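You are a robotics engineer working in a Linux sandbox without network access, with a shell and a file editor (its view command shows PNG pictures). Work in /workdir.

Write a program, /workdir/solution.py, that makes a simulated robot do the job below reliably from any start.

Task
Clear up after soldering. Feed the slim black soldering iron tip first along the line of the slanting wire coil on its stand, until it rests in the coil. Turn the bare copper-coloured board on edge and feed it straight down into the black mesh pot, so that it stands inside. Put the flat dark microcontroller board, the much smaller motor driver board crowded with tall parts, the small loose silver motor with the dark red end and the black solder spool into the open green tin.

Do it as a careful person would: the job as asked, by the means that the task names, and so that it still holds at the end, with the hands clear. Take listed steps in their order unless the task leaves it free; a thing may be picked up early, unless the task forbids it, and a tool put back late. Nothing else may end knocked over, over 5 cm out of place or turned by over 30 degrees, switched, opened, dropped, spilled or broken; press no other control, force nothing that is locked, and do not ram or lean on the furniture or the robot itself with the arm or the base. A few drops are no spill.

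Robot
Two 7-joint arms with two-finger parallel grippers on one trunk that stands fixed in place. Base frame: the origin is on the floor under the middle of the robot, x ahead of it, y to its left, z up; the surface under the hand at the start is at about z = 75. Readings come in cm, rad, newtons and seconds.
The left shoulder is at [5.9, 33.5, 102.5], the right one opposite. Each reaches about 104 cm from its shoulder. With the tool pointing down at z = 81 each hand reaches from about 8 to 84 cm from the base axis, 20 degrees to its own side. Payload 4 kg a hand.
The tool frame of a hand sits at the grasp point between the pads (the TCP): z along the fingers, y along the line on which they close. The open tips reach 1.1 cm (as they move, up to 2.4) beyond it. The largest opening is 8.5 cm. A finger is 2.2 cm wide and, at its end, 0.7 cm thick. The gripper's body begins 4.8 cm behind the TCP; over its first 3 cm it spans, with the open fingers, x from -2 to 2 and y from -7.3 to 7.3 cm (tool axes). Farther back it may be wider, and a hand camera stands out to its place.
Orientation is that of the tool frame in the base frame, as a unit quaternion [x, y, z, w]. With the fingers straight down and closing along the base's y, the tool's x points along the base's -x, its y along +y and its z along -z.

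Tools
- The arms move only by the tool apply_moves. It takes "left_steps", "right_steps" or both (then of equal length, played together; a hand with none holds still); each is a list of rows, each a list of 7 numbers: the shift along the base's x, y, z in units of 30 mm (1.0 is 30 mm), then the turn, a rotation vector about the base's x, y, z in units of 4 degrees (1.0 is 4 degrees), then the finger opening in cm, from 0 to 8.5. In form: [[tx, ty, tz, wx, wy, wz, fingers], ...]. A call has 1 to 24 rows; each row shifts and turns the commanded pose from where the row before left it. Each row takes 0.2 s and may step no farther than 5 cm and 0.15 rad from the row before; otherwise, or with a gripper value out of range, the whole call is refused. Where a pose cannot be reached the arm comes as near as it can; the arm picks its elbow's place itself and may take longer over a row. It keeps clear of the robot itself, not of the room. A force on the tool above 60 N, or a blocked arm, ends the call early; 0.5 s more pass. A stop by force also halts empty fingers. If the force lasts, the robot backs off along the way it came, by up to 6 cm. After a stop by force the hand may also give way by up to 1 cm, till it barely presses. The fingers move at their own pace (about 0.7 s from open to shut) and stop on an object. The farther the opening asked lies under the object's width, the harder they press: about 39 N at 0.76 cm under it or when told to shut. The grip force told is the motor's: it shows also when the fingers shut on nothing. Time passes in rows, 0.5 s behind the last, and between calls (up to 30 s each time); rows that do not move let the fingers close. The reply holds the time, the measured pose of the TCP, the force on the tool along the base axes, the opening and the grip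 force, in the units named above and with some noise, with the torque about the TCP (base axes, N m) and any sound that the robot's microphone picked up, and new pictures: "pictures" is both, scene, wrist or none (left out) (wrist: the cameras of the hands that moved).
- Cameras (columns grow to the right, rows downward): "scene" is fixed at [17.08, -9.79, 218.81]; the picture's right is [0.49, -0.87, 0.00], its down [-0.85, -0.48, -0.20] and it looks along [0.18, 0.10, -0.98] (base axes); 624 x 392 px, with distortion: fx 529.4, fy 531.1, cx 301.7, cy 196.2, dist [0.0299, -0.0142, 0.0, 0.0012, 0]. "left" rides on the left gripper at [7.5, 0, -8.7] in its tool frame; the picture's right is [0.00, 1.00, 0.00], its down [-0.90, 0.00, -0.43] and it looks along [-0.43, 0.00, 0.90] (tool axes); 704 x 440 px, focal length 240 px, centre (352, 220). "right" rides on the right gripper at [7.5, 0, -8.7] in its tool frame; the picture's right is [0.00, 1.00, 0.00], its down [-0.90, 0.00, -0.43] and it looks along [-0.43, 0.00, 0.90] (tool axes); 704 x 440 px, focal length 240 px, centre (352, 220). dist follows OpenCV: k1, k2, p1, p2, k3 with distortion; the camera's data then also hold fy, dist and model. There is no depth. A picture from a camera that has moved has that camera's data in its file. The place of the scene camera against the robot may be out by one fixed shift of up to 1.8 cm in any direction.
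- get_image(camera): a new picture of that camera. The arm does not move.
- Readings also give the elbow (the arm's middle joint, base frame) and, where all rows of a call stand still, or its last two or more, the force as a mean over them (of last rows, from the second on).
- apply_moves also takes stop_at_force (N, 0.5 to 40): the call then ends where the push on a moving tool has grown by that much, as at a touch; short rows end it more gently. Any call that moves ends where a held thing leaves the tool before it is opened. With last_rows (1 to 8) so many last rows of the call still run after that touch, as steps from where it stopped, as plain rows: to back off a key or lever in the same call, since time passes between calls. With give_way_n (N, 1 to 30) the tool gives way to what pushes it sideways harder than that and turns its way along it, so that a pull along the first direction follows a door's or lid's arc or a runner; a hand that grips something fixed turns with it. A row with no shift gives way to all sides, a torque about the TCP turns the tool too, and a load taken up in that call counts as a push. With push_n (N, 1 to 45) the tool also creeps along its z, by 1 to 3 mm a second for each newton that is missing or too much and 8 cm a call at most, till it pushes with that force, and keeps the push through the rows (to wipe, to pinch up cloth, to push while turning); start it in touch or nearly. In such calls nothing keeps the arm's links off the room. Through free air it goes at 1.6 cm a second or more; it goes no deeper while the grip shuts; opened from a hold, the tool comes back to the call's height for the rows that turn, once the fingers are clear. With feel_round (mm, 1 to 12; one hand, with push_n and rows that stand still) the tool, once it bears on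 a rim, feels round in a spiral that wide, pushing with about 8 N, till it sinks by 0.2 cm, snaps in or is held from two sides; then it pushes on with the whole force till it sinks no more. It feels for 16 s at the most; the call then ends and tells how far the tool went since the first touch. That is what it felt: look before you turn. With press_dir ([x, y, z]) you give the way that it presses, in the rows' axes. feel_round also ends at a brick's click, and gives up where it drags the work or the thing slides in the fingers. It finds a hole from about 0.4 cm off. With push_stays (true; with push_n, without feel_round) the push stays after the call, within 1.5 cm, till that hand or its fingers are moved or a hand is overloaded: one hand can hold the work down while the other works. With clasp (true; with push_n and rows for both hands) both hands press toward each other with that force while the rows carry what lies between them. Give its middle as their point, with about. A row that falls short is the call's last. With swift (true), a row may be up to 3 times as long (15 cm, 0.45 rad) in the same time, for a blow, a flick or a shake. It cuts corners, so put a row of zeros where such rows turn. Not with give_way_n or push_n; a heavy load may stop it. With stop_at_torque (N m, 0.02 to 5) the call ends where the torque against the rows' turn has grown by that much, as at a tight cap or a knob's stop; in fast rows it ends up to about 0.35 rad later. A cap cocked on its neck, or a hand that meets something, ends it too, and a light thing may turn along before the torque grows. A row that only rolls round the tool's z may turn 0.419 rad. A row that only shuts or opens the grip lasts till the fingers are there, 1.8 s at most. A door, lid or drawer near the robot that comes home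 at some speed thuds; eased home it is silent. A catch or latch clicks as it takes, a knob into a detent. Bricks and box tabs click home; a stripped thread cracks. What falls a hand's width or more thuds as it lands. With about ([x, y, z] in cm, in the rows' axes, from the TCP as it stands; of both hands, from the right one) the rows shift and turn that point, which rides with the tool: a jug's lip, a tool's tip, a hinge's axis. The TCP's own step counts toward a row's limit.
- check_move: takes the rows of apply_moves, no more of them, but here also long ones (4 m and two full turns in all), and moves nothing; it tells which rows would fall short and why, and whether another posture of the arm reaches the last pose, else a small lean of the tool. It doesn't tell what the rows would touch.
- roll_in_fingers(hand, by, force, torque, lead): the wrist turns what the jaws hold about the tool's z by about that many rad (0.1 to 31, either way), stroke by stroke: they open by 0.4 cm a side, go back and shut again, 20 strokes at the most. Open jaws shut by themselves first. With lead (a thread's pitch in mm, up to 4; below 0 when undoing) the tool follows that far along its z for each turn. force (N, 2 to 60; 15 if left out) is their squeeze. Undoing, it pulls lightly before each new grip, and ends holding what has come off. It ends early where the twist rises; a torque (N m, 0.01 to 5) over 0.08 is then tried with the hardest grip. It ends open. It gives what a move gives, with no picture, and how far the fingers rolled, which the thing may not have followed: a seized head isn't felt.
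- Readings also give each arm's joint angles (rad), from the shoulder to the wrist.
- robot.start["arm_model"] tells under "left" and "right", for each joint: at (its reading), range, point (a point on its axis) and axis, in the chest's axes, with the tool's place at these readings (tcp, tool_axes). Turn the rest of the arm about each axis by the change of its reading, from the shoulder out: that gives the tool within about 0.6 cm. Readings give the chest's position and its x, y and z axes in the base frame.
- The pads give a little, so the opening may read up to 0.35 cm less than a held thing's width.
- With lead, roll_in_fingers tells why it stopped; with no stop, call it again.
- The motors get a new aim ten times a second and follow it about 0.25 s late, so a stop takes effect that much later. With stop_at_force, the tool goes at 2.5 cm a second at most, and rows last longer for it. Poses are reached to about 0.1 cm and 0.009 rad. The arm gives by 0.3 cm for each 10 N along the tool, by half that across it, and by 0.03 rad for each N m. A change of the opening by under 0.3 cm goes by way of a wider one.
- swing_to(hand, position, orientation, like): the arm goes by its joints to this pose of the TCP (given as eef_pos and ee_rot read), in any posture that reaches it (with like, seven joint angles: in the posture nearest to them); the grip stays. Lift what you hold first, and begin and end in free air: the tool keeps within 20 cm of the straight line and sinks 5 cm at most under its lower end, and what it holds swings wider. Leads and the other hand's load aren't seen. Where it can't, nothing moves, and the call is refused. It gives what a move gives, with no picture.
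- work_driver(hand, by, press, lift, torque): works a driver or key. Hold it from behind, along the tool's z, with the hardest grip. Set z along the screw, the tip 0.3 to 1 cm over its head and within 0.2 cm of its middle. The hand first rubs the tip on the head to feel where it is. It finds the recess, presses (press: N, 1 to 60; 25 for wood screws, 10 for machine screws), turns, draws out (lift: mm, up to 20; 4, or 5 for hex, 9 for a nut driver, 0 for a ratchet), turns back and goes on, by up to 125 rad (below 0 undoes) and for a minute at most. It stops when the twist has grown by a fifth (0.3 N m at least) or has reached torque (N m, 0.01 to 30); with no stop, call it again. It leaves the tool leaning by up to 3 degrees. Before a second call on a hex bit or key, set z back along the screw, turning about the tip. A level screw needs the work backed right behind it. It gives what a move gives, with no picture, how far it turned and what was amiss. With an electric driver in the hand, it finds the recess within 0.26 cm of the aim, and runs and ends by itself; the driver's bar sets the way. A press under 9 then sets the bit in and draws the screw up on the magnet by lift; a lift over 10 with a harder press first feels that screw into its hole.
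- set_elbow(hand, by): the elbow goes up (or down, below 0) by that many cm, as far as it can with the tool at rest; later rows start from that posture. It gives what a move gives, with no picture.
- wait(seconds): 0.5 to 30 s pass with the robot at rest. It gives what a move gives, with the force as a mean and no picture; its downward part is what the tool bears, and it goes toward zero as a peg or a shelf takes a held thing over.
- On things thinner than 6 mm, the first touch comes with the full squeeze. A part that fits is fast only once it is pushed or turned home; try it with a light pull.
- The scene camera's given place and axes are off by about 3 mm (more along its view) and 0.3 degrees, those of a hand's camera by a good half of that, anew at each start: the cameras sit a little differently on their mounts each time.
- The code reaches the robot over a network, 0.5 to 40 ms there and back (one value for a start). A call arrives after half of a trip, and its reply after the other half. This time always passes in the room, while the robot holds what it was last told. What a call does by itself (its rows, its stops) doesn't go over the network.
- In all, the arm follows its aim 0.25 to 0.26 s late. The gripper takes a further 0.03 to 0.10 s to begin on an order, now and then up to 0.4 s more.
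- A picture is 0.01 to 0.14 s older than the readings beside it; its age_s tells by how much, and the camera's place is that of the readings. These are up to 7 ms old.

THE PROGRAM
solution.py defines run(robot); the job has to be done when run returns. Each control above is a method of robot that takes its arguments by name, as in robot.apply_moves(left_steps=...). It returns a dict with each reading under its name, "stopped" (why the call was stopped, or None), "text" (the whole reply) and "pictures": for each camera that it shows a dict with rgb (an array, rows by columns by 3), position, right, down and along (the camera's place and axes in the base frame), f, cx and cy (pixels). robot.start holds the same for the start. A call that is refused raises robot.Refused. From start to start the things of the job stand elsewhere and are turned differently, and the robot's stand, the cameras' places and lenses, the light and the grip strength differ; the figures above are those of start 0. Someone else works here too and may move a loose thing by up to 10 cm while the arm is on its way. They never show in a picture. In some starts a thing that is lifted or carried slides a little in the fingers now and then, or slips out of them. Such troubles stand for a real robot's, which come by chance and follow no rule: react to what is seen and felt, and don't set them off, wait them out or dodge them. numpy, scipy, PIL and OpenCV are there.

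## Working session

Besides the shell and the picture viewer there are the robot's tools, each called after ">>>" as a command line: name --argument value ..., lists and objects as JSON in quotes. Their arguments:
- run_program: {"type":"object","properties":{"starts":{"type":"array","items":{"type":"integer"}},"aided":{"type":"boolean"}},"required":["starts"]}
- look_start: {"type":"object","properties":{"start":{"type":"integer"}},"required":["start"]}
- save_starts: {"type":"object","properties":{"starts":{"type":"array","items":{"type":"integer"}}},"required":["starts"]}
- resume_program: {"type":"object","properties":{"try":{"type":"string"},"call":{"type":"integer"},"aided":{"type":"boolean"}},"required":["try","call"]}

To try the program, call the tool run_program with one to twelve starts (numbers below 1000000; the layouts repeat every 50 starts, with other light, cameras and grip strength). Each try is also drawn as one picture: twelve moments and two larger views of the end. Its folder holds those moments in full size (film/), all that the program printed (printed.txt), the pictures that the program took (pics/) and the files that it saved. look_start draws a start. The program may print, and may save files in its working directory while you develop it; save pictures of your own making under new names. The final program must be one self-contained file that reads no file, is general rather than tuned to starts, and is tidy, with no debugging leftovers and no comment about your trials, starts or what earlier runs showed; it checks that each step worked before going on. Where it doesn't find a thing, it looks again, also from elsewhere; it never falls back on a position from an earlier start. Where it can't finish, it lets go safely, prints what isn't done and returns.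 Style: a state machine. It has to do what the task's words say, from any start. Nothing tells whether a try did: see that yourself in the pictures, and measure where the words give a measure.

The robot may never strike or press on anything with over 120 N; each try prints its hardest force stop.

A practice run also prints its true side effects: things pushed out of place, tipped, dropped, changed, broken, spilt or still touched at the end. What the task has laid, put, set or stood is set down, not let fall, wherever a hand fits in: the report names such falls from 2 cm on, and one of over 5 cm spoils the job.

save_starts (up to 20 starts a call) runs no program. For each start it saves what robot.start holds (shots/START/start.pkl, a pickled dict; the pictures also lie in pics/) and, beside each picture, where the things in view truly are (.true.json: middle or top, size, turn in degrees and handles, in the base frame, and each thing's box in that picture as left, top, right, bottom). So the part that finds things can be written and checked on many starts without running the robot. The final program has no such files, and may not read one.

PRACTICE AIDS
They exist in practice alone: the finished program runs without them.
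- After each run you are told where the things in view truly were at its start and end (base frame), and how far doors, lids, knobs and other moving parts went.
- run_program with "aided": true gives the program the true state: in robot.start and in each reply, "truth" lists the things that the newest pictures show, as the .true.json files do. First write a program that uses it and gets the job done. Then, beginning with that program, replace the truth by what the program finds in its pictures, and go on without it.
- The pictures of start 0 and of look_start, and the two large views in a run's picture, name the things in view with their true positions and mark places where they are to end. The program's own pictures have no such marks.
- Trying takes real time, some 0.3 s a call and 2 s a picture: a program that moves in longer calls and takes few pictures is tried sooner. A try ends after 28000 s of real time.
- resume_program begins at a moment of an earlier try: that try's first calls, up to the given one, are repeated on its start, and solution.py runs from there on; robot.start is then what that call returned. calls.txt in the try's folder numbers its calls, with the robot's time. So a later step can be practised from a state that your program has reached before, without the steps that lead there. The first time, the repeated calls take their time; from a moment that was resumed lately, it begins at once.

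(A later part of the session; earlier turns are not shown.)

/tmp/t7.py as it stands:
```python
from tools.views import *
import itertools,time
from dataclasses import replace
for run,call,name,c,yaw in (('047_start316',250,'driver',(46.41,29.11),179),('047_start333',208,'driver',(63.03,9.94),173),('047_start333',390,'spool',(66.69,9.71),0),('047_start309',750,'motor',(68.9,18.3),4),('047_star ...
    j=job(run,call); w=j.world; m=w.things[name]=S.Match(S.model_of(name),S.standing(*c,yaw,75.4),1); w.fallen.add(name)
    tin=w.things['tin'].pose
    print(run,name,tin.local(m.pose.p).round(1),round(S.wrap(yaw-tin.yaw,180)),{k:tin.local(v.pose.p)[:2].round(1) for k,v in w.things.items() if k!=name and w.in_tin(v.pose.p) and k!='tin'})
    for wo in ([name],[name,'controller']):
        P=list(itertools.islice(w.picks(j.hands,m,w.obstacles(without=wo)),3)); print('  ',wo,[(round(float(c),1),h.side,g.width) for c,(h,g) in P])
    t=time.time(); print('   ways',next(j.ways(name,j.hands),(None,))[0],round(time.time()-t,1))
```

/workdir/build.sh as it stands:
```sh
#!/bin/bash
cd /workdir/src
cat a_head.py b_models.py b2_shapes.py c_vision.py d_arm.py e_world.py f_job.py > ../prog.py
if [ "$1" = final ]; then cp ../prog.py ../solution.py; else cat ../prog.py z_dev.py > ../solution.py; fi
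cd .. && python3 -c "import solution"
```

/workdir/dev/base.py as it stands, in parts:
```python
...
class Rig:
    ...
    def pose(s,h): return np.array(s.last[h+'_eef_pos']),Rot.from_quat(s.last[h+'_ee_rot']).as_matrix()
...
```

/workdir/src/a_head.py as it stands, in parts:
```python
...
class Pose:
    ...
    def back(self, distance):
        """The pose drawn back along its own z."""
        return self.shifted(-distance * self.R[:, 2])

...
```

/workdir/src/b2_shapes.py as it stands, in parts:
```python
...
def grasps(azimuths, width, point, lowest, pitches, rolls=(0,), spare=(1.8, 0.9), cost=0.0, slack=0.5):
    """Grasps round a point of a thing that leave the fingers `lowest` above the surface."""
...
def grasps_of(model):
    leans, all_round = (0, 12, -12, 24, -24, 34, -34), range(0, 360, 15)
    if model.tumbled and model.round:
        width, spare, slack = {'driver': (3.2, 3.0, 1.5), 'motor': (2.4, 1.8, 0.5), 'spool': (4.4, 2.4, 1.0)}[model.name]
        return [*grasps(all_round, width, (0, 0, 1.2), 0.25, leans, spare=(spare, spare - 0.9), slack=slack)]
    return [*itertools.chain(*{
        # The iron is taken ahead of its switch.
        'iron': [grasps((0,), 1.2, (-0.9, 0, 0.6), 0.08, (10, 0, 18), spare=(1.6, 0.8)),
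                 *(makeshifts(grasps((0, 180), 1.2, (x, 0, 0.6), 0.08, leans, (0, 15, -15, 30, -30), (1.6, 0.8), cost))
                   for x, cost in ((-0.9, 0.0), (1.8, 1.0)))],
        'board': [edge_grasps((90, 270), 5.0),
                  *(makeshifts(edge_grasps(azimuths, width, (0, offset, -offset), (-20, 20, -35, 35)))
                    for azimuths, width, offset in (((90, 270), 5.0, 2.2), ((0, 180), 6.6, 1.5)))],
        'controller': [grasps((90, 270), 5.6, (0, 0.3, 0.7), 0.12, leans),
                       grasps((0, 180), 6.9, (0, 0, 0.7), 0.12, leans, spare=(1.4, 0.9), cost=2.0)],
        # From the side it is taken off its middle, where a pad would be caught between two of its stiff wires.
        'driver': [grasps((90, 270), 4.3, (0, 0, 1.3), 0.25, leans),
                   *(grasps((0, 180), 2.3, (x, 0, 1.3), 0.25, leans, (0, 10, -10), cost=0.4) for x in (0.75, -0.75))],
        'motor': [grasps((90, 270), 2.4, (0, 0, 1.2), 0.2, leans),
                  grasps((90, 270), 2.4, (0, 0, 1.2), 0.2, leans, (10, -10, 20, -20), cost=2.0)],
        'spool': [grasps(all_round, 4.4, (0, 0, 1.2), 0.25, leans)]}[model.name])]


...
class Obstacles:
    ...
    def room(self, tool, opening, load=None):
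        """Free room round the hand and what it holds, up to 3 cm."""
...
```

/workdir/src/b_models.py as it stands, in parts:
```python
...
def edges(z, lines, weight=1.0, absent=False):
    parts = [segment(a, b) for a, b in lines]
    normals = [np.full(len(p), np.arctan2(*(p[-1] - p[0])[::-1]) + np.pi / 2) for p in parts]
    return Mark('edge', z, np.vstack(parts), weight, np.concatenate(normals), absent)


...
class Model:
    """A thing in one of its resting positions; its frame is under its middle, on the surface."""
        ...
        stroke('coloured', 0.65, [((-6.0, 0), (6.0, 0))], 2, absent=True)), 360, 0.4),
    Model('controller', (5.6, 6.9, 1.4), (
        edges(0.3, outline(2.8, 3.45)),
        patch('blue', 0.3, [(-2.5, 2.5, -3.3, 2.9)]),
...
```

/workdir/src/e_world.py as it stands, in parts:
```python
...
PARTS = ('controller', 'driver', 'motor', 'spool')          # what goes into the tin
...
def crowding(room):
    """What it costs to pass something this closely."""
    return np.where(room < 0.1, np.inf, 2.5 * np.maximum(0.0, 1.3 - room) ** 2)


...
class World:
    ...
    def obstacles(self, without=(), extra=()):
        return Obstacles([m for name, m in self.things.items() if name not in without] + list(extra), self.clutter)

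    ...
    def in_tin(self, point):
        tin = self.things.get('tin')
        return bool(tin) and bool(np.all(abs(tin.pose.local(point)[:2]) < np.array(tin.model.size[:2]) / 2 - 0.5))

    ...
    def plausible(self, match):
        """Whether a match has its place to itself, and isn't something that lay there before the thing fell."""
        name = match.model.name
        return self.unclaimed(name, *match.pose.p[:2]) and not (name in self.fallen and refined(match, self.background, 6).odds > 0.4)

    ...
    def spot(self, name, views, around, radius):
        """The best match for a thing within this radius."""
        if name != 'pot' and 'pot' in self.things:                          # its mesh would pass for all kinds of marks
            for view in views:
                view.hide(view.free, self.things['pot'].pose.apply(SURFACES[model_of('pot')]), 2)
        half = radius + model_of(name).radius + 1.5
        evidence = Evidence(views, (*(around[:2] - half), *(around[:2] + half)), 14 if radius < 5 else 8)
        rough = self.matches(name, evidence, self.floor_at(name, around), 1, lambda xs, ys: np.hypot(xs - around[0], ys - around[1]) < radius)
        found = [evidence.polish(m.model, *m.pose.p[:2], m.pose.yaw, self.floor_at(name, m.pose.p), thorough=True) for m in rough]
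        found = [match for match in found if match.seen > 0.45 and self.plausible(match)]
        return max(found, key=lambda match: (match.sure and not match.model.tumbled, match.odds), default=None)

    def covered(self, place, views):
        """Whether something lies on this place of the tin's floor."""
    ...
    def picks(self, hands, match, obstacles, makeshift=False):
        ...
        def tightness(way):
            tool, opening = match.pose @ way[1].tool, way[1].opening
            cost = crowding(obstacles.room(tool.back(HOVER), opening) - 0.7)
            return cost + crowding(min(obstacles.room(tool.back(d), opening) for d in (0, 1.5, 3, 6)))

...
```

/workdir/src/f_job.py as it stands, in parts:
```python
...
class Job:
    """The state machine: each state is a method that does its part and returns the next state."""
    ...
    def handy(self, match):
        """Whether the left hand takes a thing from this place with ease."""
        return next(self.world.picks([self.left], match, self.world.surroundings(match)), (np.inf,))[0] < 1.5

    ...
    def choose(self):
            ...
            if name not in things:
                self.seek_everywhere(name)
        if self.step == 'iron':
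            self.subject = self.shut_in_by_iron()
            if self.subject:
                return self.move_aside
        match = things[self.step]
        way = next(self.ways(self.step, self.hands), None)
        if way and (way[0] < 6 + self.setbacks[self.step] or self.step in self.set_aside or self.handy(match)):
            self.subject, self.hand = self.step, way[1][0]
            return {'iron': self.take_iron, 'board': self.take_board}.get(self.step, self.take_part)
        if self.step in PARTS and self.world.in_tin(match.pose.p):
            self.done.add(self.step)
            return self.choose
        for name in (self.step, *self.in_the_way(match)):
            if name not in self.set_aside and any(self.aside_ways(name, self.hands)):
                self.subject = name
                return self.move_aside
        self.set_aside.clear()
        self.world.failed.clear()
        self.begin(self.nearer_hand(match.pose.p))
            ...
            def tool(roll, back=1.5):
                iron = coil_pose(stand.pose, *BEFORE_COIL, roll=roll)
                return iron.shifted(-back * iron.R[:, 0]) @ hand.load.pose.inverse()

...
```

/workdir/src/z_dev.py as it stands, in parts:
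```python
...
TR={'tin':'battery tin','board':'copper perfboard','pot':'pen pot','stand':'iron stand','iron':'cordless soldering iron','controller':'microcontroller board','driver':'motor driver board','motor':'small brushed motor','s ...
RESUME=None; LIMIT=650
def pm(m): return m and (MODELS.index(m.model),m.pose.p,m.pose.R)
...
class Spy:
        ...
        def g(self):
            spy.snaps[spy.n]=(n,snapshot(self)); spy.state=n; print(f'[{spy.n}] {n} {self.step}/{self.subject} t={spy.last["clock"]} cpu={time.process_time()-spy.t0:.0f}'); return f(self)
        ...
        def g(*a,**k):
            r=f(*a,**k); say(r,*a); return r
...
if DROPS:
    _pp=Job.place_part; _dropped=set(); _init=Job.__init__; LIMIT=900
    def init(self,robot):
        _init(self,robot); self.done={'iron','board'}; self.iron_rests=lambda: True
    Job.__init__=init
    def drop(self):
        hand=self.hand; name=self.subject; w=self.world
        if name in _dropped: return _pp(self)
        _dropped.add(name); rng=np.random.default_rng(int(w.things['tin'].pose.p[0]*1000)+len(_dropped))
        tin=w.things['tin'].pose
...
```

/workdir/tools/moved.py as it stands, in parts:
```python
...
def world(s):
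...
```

```bash
cd /workdir; cat > /tmp/e5.py <<'E'
from tools.ed import *
W='e_world.py'; J='f_job.py'; B='b2_shapes.py'
sub('b_models.py',"""    Model('controller', (5.6, 6.9, 1.4), (
        edges(0.3""","""    Model('controller', (5.6, 6.9, 1.1), (
        edges(0.3""")
sub(W,'''            return cost + crowding(min(obstacles.room(tool.back(d), opening) for d in (0, 1.5, 3, 6)))''',
'''            return cost + crowding(min(obstacles.room(tool, way[1].width), *(obstacles.room(tool.back(d), opening) for d in (0, 1.5, 3, 6))))''')
sub(W,'''        found = [match for match in found if match.seen > 0.45 and self.plausible(match)]
''','''        found = [match for match in found if match.seen > 0.45 and self.plausible(match)]
        if name == 'motor':                                                 # it mirrors the tin's green
            found = [replace(match, score=1.5 * match.score) if self.in_tin(match.pose.p) else match for match in found]
''')
sub(B,'''(0, 10, -10), cost=0.4) for x in (0.75, -0.75))],''','''(0, 10, -10), cost=0.4) for x in (0.75, -0.75)),
                   grasps((90, 270), 4.1, (0, 0, 1.8), 1.25, leans, cost=3.0, slack=0.9)],''')
sub(B,'''(10, -10, 20, -20), cost=2.0)],
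        'spool': [grasps(all_round, 4.4, (0, 0, 1.2), 0.25, leans)]}''','''(10, -10, 20, -20), cost=2.0),
                  grasps((0, 180), 3.2, (0, 0.2, 1.2), 0.2, leans, spare=(2.0, 1.2), cost=3.0, slack=0.9)],
        'spool': [grasps(all_round, 4.4, (0, 0, 1.2), 0.25, leans),
                  grasps(all_round, 4.4, (0, 0, 1.8), 1.25, leans[:5], cost=3.0)]}''')
sub(J,'''        if way and (way[0] < 6 + self.setbacks[self.step] or self.step in self.set_aside or self.handy(match)):''',
'''        there = self.step in PARTS and self.world.in_tin(match.pose.p)
        if way and (way[0] < 6 + self.setbacks[self.step] or there or self.step in self.set_aside or self.handy(match)):''')
sub(J,'''        if self.step in PARTS and self.world.in_tin(match.pose.p):
            self.done''','''        if there:
            print(f'The {self.step} fell into the tin, and stays as it lies.')
            self.done''')
s=open('/workdir/dev/z_dev_plain.py').read()+'''
_init=Job.__init__
def init(self,robot):
    _init(self,robot); self.done={'iron','board','controller'}; self.review=self.finish
Job.__init__=init
_g=grasps_of
def grasps_of(m): return [replace(g,cost=g.cost-3) for g in _g(m) if {'driver':g.width==4.1,'motor':g.width==3.2,'spool':g.cost>=3}[m.name]] if m.name in PARTS[1:] and not m.tumbled else _g(m)
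'''
open('/workdir/src/z_dev.py','w').write(s)
E
python3 -c "exec(open('/tmp/e5.py').read())" && cp src/z_dev.py /tmp/z_force.py && cp dev/z_dev_plain.py src/z_dev.py && ./build.sh && timeout 500 python3 /tmp/t7.py 2>&1 | cut -c1-200 | grep -v "controller'\]" | head -40; cp /tmp/z_force.py src/z_dev.py; ./build.sh
```

```text
047_start316 driver [-0.6 -4.2  0.4] 43 {'controller': array([-4. ,  0.4])}
   ['driver'] []
   ways None 0.4
047_start333 driver [-0.   4.4  0.4] 2 {'controller': array([-4. , -0.1])}
   ['driver'] [(2.2, 'left', 4.3), (2.5, 'left', 4.3), (2.7, 'left', 4.3)]
   ways 2.23132379997157 0.2
047_start333 spool [-3.6  4.1  0.4] 9 {'controller': array([-3.9, -0. ]), 'driver': array([-0. ,  4.5]), 'motor': array([ 2.4, -3.3])}
   ['spool'] []
   ways None 1.0
047_start309 motor [-6.5 -0.8  0.4] 18 {}
   ['motor'] [(8.9, 'left', 3.2), (9.2, 'right', 3.2), (11.5, 'right', 3.2)]
   ways 8.869201439546217 0.3
047_start316 motor [-5.8 -3.9  0.4] 27 {'controller': array([-3.7,  0.4]), 'driver': array([-0.3, -4.1])}
   ['motor'] []
   ways None 0.4
```

>>> run_program --starts '[306,318]' --aided true

```text
start 306: the program ran to its end; ended at 243 s after 192 calls; force stops 0; side effects: none; picture: runs/048_start306/film.png
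truly, at the start (base frame, cm): cordless soldering iron middle [43.8, -3.8, 75.6], turned -90.0 degrees; iron stand coil top [62.0, -1.0, 76.2], turned -90.0 degrees; copper perfboard middle [43.7, -22.3, 75.1], turned 108.0 degrees; pen pot top [55.3, -32.0, 75.4], turned 54.0 degrees; microcontroller board middle [62.9, 26.9, 75.7], turned 109.0 degrees; battery tin top [48.4, 41.6, 75.4], turned 6.0 degrees; motor driver board middle [43.4, 1.6, 76.4], turned -25.0 degrees; small brushed motor middle [44.6, 30.0, 76.2], turned -69.0 degrees; solder spool middle [47.4, 56.1, 76.7], turned 34.0 degrees; battery tin middle [48.4, 41.6, 77.5], turned 6.0 degrees; anticlockwise propeller middle [68.9, 63.5, 98.0], turned -90.0 degrees; iron stand middle [62.0, -3.0, 78.2], turned -90.0 degrees; front left motor middle [68.9, 63.5, 94.8], turned to 0.0 degrees (shut 0.0, open 360.0); earphone splitter middle [71.6, 37.4, 75.3], turned 165.0 degrees; clockwise propeller middle [89.1, 38.4, 98.0], turned -90.0 degrees; front right motor middle [89.1, 38.4, 94.8], turned to -0.0 degrees (shut 0.0, open 360.0)
truly, at the end (base frame, cm): cordless soldering iron middle [43.8, -3.8, 75.6], turned -90.0 degrees; iron stand coil top [62.0, -1.0, 76.2], turned -90.0 degrees; copper perfboard middle [43.7, -22.3, 75.1], turned 108.0 degrees; pen pot top [55.3, -32.0, 75.4], turned 54.0 degrees; microcontroller board middle [62.9, 26.9, 75.7], turned 109.0 degrees; battery tin top [48.4, 41.6, 75.4], turned 6.0 degrees; motor driver board middle [49.1, 45.8, 76.8], turned -175.0 degrees; small brushed motor middle [50.2, 39.0, 76.5], turned -84.0 degrees; solder spool middle [53.6, 42.4, 77.1], turned -50.0 degrees; battery tin middle [48.4, 41.6, 77.5], turned 6.0 degrees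; pen pot middle [55.3, -32.0, 79.9], turned 54.0 degrees; anticlockwise propeller middle [68.9, 63.5, 98.0], turned -90.0 degrees; front left motor middle [68.9, 63.5, 94.8], turned to 0.0 degrees (shut 0.0, open 360.0); earphone splitter middle [71.6, 37.4, 75.3], turned 165.0 degrees
truly, parts that move: front left motor turns from 0 (shut) to 360 (open) degrees: 0 at the start, 0 to 0 on the way, 0 at the end; front right motor turns from 0 (shut) to 360 (open) degrees: -0 at the start, -0 to -0 on the way, -0 at the end; pitch stick turns from 0 (shut) to 24 (open) degrees: 0 at the start, 0 to 0 on the way, 0 at the end; transmitter power switch slides from 0 (shut) to 8 (open) mm: 0 at the start, 0 to 0 on the way, 0 at the end; roll trim slider slides from -8 (shut) to 8 (open) mm: -0 at the start, -0 to -0 on the way, -0 at the end; yaw trim slider slides from -8 (shut) to 8 (open) mm: -0 at the start, -0 to -0 on the way, -0 at the end; kitchen scale tare button slides from 0 (shut) to 2 (open) mm: -0 at the start, -0 to -0 on the way, -0 at the end; sprung minus contact slides from 0 (shut) to 5 (open) mm: -0 at the start, -0 to -0 on the way, -0 at the end
setbacks {} done 6 cpu 28

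start 318: the program ran to its end; ended at 293 s after 236 calls; force stops 0; side effects: none; picture: runs/048_start318/film.png
truly, at the start (base frame, cm): cordless soldering iron middle [48.8, -8.8, 75.6], turned -90.0 degrees; iron stand coil top [67.0, -6.0, 76.2], turned -90.0 degrees; copper perfboard middle [67.2, -17.8, 75.1], turned 128.0 degrees; pen pot top [60.8, -44.8, 75.4], turned -112.0 degrees; microcontroller board middle [55.5, -1.5, 75.7], turned 99.0 degrees; battery tin top [53.9, 20.4, 75.4], turned -43.0 degrees; motor driver board middle [69.0, 8.9, 76.4], turned 114.0 degrees; small brushed motor middle [57.8, 40.5, 76.2], turned -87.0 degrees; solder spool middle [51.6, 43.9, 76.7], turned -75.0 degrees; battery tin middle [53.9, 20.4, 77.5], turned -43.0 degrees; iron stand middle [67.0, -8.0, 78.2], turned -90.0 degrees; pen pot middle [60.8, -44.8, 79.9], turned -112.0 degrees
truly, at the end (base frame, cm): cordless soldering iron middle [48.8, -8.8, 75.6], turned -90.0 degrees; iron stand coil top [67.0, -6.0, 76.2], turned -90.0 degrees; copper perfboard middle [67.2, -17.8, 75.1], turned 128.0 degrees; pen pot top [60.8, -44.8, 75.4], turned -112.0 degrees; microcontroller board middle [55.5, -1.5, 75.7], turned 99.0 degrees; battery tin top [53.9, 20.4, 75.4], turned -43.0 degrees; motor driver board middle [56.6, 24.2, 76.8], turned 140.0 degrees; small brushed motor middle [50.7, 19.3, 76.5], turned 47.0 degrees; solder spool middle [50.0, 24.1, 77.1], turned -112.0 degrees; pen pot middle [60.8, -44.8, 79.9], turned -112.0 degrees; battery tin middle [53.9, 20.4, 77.5], turned -43.0 degrees
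truly, parts that move: front left motor turns from 0 (shut) to 360 (open) degrees: 0 at the start, 0 to 0 on the way, 0 at the end; transmitter power switch slides from 0 (shut) to 8 (open) mm: 0 at the start, 0 to 0 on the way, 0 at the end; yaw trim slider slides from -8 (shut) to 8 (open) mm: -0 at the start, -0 to -0 on the way, -0 at the end; roll trim slider slides from -8 (shut) to 8 (open) mm: -0 at the start, -0 to -0 on the way, -0 at the end; pitch stick turns from 0 (shut) to 24 (open) degrees: 0 at the start, 0 to 0 on the way, 0 at the end; sprung minus contact slides from 0 (shut) to 5 (open) mm: -0 at the start, -0 to -0 on the way, -0 at the end; kitchen scale tare button slides from 0 (shut) to 2 (open) mm: -0 at the start, -0 to -0 on the way, -0 at the end; iron power switch slides from 0 (shut) to 6 (open) mm: 0 at the start, 0 to 0 on the way, 0 at the end
setbacks {'driver': 2} done 6 cpu 32
```

```bash
cd /workdir; for d in runs/048_*; do echo == $d; sed -n '/take_part/,$p' $d/log.txt | grep -v "check \|spot r2.5" | cut -c1-150 | head -36; done
```

```text
== runs/048_start306
[100] take_part driver/driver t=113.7 cpu=24
   [114] fingers left 2.40 w4.27 g34.8 F[0.2, 0.0, 0.5] p[43.24  1.77 78.43] z[-0. -0. -1.] az-114
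   [115] HELD driver off [ 0.06 -0.    0.02] 0.0 w 4.27 z 78.9
[115] place_part driver/driver t=136.4 cpu=25
   [120] in_place tin True
   [122] 156.0 left stopped in row 10 (left hand): the force on the tool changed p[49.06, 45.66, 78.83] F[0.7, 0.4, 1.1] w4.27
   [123] fingers left 4.87 w4.85 g0.0 F[0.1, 0.7, 1.2] p[49.15 45.64 78.85] z[ 0.    0.01 -1.  ] az96
[124] check_part driver/driver t=160.0 cpu=25
   [127] spot r3.5 v1 driver#6 0.74 seen 0.97 [49.11 45.74 75.4 ] -172 err [ 0.01 -0.06] 2.8
[127] take_part motor/motor t=161.3 cpu=25
   [139] fingers left 1.50 w2.69 g34.4 F[0.9, 0.3, 0.2] p[44.76 30.02 77.54] z[-0. -0. -1.] az-68
   [140] HELD motor off [-0.12 -0.19  0.02] 1.0 w 2.69 z 79.0
[140] place_part motor/motor t=180.0 cpu=26
   [143] in_place tin True
   [147] 190.4 left stopped in row 9 (left hand): the force on the tool changed  p[50.28, 38.41, 77.93] F[0.1, 0.3, 0.1] w2.69
   TRUTH small brushed motor [50.3, 38.5, 76.6] -> [50.2, 39.0, 76.5] -84.0 22
   [148] fingers left 3.29 w3.28 g0.1 F[-0.8, 0.3, -0.9] p[50.32 38.38 77.95] z[-0. -0. -1.] az-84
[149] check_part motor/motor t=194.2 cpu=26
   [152] spot r3.5 v1 motor#7 0.47 seen 0.97 [50.29 38.94 75.4 ] -83 err [ 0.09 -0.06] 1.4
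[152] take_part spool/spool t=195.4 cpu=27
   TRUTH solder spool [47.4, 56.1, 76.7] -> [46.3, 54.0, 76.7] 33.0 0
   TRUTH solder spool [46.2, 53.8, 76.7] -> [45.0, 51.6, 76.7] 32.0 0
   [166] spot r14 v2 spool#8 0.87 seen 0.98 [45.05 51.61 75.  ] 2 err [0.05 0.01] 0.4
   [177] fingers left 3.10 w4.36 g34.7 F[-0.2, -0.6, 0.6] p[45.   51.69 78.54] z[ 0. -0. -1.] az88
   [178] HELD spool off [-0.04 -0.01  0.03] 0.0 w 4.36 z 79.0
[178] place_part spool/spool t=223.4 cpu=27
   [182] in_place tin True
   [185] 236.5 left stopped in row 10 (left hand): the force on the tool changed p[53.66, 42.43, 78.94] F[0.5, -0.4, -0.2] w4.36
   [186] fingers left 4.96 w4.92 g0.0 F[0.5, 0.3, -0.2] p[53.67 42.46 78.95] z[ 0.   -0.01 -1.  ] az6
[187] check_part spool/spool t=240.4 cpu=28
   [190] spot r3.5 v1 spool#8 0.74 seen 0.97 [53.56 42.42 75.4 ] 2 err [-0.04  0.02] 0.0
[190] finish spool/spool t=241.7 cpu=28
All done.
END copper perfboard [43.7, -22.3, 75.1] 108.0 0
END cordless soldering iron [43.8, -3.8, 75.6] -90.0 90
== runs/048_start318
[100] take_part driver/driver t=117.2 cpu=24
   TRUTH motor driver board [69.0, 8.9, 76.4] -> [69.4, 9.1, 76.4] 100.0 0
   [114] fingers left 2.40 w2.61 g3.7 F[-0.6, -0.2, 5.4] p[68.75  8.64 79.07] z[ 0.19  0.09 -0.98] az25
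   TRUTH motor driver board [69.4, 9.1, 76.4] -> [69.5, 8.8, 76.4] 100.0 0
   [115] fingers left 5.90 w5.86 g0.1 F[-0.3, -0.5, -0.5] p[68.75  8.64 79.05] z[ 0.19  0.09 -0.98] az25
driver: the fingers missed the driver
[115] recover driver/driver t=136.0 cpu=25
[116] take_part driver/driver t=137.9 cpu=25
   TRUTH motor driver board [69.5, 8.8, 76.4] -> [70.0, 8.7, 76.4] 89.0 4
   [141] fingers left 2.40 w2.5 g2.3 F[-0.9, -0.8, 3.4] p[68.91  8.39 79.06] z[ 0.41  0.06 -0.91] az10
   TRUTH motor driver board [70.0, 8.7, 76.4] -> [70.0, 8.4, 76.4] 89.0 0
   [142] fingers left 5.90 w5.97 g0.0 F[0.1, -0.8, 0.6] p[68.82  8.51 78.76] z[ 0.41  0.06 -0.91] az10
driver: the fingers missed the driver
[142] recover driver/driver t=166.6 cpu=26
[143] take_part driver/driver t=168.3 cpu=26
   TRUTH motor driver board [70.0, 8.4, 76.4] -> [70.3, 7.9, 76.5] 88.0 8
   [165] fingers left 2.40 w3.2 g16.5 F[1.3, 0.3, 4.7] p[69.67  8.41 79.12] z[ 0.22 -0.02 -0.98] az-3
   [166] HELD driver off [0.42 0.45 0.12] 11.4 w 3.05 z 78.6
[166] place_part driver/driver t=193.2 cpu=28
   [169] in_place tin True
   [174] 207.7 left stopped in row 7 (left hand): the force on the tool changed  p[55.79, 23.91, 79.75] F[0.0, -0.3, 0.9] w3.05
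   [175] fingers left 3.65 w3.63 g0.1 F[-0.2, -0.1, 0.3] p[55.74 23.91 79.72] z[ 0.15  0.15 -0.98] az46
[176] check_part driver/driver t=211.6 cpu=29
   [179] spot r3.5 v1 driver#6 0.71 seen 0.97 [56.47 24.24 75.4 ] 138 err [-0.13  0.04] -1.9
[179] take_part motor/motor t=213.0 cpu=30
   TRUTH small brushed motor [57.8, 40.5, 76.2] -> [58.2, 40.5, 76.2] -86.0 0
   [195] fingers left 1.50 w2.68 g20.5 F[0.6, -0.5, 0.4] p[58.17 40.28 77.71] z[-0.01  0.21 -0.98] az-86
   [196] HELD motor off [-0.02 -0.15  0.02] -0.0 w 2.68 z 79.0
[196] place_part motor/motor t=235.7 cpu=30
   [200] in_place tin True
   [203] 251.8 left stopped in row 9 (left hand): the force on the tool changed  p[50.59, 19.15, 78.11] F[0.3, 0.1, 1.1] w2.68
   TRUTH small brushed motor [50.4, 19.0, 76.6] -> [50.7, 19.3, 76.5] 47.0 22
   [204] fingers left 3.28 w3.27 g0.0 F[0.5, -0.2, -0.1] p[50.59 19.15 78.12] z[-0.15 -0.15 -0.98] az47
[205] check_part motor/motor t=256.1 cpu=31
   [208] spot r3.5 v1 motor#7 1.07 seen 0.97 [50.67 19.4  75.4 ] 48 err [-0.03  0.1 ] 0.5
[208] take_part spool/spool t=257.3 cpu=31
```

```bash
cd /workdir; cat > /tmp/e6.py <<'E'
from tools.ed import *
sub('b2_shapes.py','''(0, 10, -10), cost=0.4) for x in (0.75, -0.75)),
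                   grasps((90, 270), 4.1, (0, 0, 1.8), 1.25, leans, cost=3.0, slack=0.9)],''','''(0, 10, -10), cost=0.4) for x in (0.75, -0.75))],''')
E
python3 -c "exec(open('/tmp/e6.py').read())" && cp dev/z_dev_plain.py src/z_dev.py && sed -i 's/LIMIT=650/LIMIT=750/' src/z_dev.py && ./build.sh && cp prog.py dev/prog_049.py; timeout 560 python3 -m tools.plan 0 1 2 3 4 5 6 7 8 9 10 11 12 13 14 15 2>&1 | cut -c1-200 | tail -20
```

```text
0: i; b; c @-4.0,-0.2,0.4 c2.2; d @0.8,4.4,0.4 c1.5; mot 3.3 l-69 p0 r-20 w2.4 @1.8,-3.0,0.4 c1.6; s @5.4,-0.0,0.4 c1.0;  1s
1: i; boa 1.5 l-121 p20 r0; c @-4.0,0.2,0.4 c2.3; d @0.8,-4.4,0.4 c1.5; m @2.4,3.4,0.4 c2.2; s @5.4,-0.2,0.4 c1.1;  1s
2: i; b; c @-4.0,0.2,0.4 c2.2; d @0.8,-4.0,0.4 c2.3; m @2.4,3.4,0.4 c2.2; spo 3.1 l-92 p-24 r0 @5.6,-0.0,0.4 c2.2;  2s
3: i; ASIDE board r61 p20 r0 3cm; b; c @-4.0,0.2,0.4 c2.2; d @0.8,-4.2,0.4 c2.2; m @2.4,3.4,0.4 c2.2; s @5.4,-0.0,0.4 c1.0;  1s
4: i; b; c @-4.0,0.2,0.4 c2.2; d @0.8,-4.4,0.4 c1.5; mot 2.6 l22 p-12 r0 @2.4,3.4,0.4 c2.2; s @5.4,-0.2,0.4 c1.3;  1s
5: iro 3.3 l0 p18 r0; boa 2.2 l-88 p20 r0; c @-4.0,0.2,0.4 c2.2; d @0.8,-4.0,0.4 c2.3; m @2.4,3.4,0.4 c2.2; s @5.4,0.0,0.4 c1.0;  1s
6: i; b; c @-4.0,0.2,0.4 c2.2; d @0.8,-4.0,0.4 c2.4; mot 3.2 l21 p0 r-20 w2.4 @1.8,3.0,0.4 c1.1; s @5.2,-0.2,0.4 c1.0;  1s
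7: i; b; con 4.4 l-13 p12 r0 w6.9 @-3.0,1.0,0.4 c3.9; d @0.8,-4.0,0.4 c1.1; mot 2.8 l-22 p-12 r0 @2.6,4.2,0.4 c3.3; s @5.2,-0.0,0.4 c1.1;  1s
8: i; b; c @-4.0,-0.2,0.4 c2.2; d @0.8,4.4,0.4 c1.5; mot 4.6 l20 p0 r0 w3.2 @2.6,-3.6,0.4 c3.1; s @5.4,0.2,0.4 c1.4;  1s
9: i; ASIDE board r-60 p-20 r0 8cm; b; c @-4.0,0.2,0.4 c2.2; d @0.8,-4.2,0.4 c2.3; m @2.4,3.4,0.4 c2.2; s @5.4,-0.2,0.4 c1.5;  1s
10: ASIDE iron r0 p0 r-30 w1.2 9cm; i; b; c @-4.0,-0.2,0.4 c2.2; d @0.8,4.0,0.4 c2.3; mot 1.3 l-32 p24 r0 @2.0,-2.8,0.4 c2.2; s @5.4,0.0,0.4 c1.2;  1s
11: i; ASIDE board r27 p20 r0 25cm; b; c @-4.0,-0.2,0.4 c2.2; dri 4.1 r29 p34 r0 @0.8,-4.4,0.4 c3.5; m @2.4,3.2,0.4 c2.7; s @5.2,-0.6,0.4 c1.6;  3s
12: i; b; c @-4.0,0.2,0.4 c2.2; d @0.8,-4.2,0.4 c2.2; mot 2.7 l-108 p-24 r0 @2.0,2.8,0.4 c2.2; s @5.2,0.0,0.4 c1.2;  1s
13: i; b; c @-4.0,-0.2,0.4 c2.2; d @1.0,3.6,0.4 c2.0; m @2.4,-3.4,0.4 c2.2; s @5.4,0.2,0.4 c1.1;  1s
14: i; ASIDE board r58 p20 r0 5cm; b; c @-4.0,-0.2,0.4 c2.2; d @0.8,4.0,0.4 c2.4; mot 3.3 l-17 p0 r-20 w2.4 @1.8,-3.0,0.4 c1.1; s @5.4,-0.0,0.4 c1.0;  1s
15: iro 2.5 l0 p10 r0; b; c @-4.0,-0.2,0.4 c2.2; d @0.8,4.4,0.4 c1.8; mot 1.6 l40 p34 r0 @1.8,-3.2,0.4 c1.9; s @5.2,-0.0,0.4 c1.0;  1s
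```

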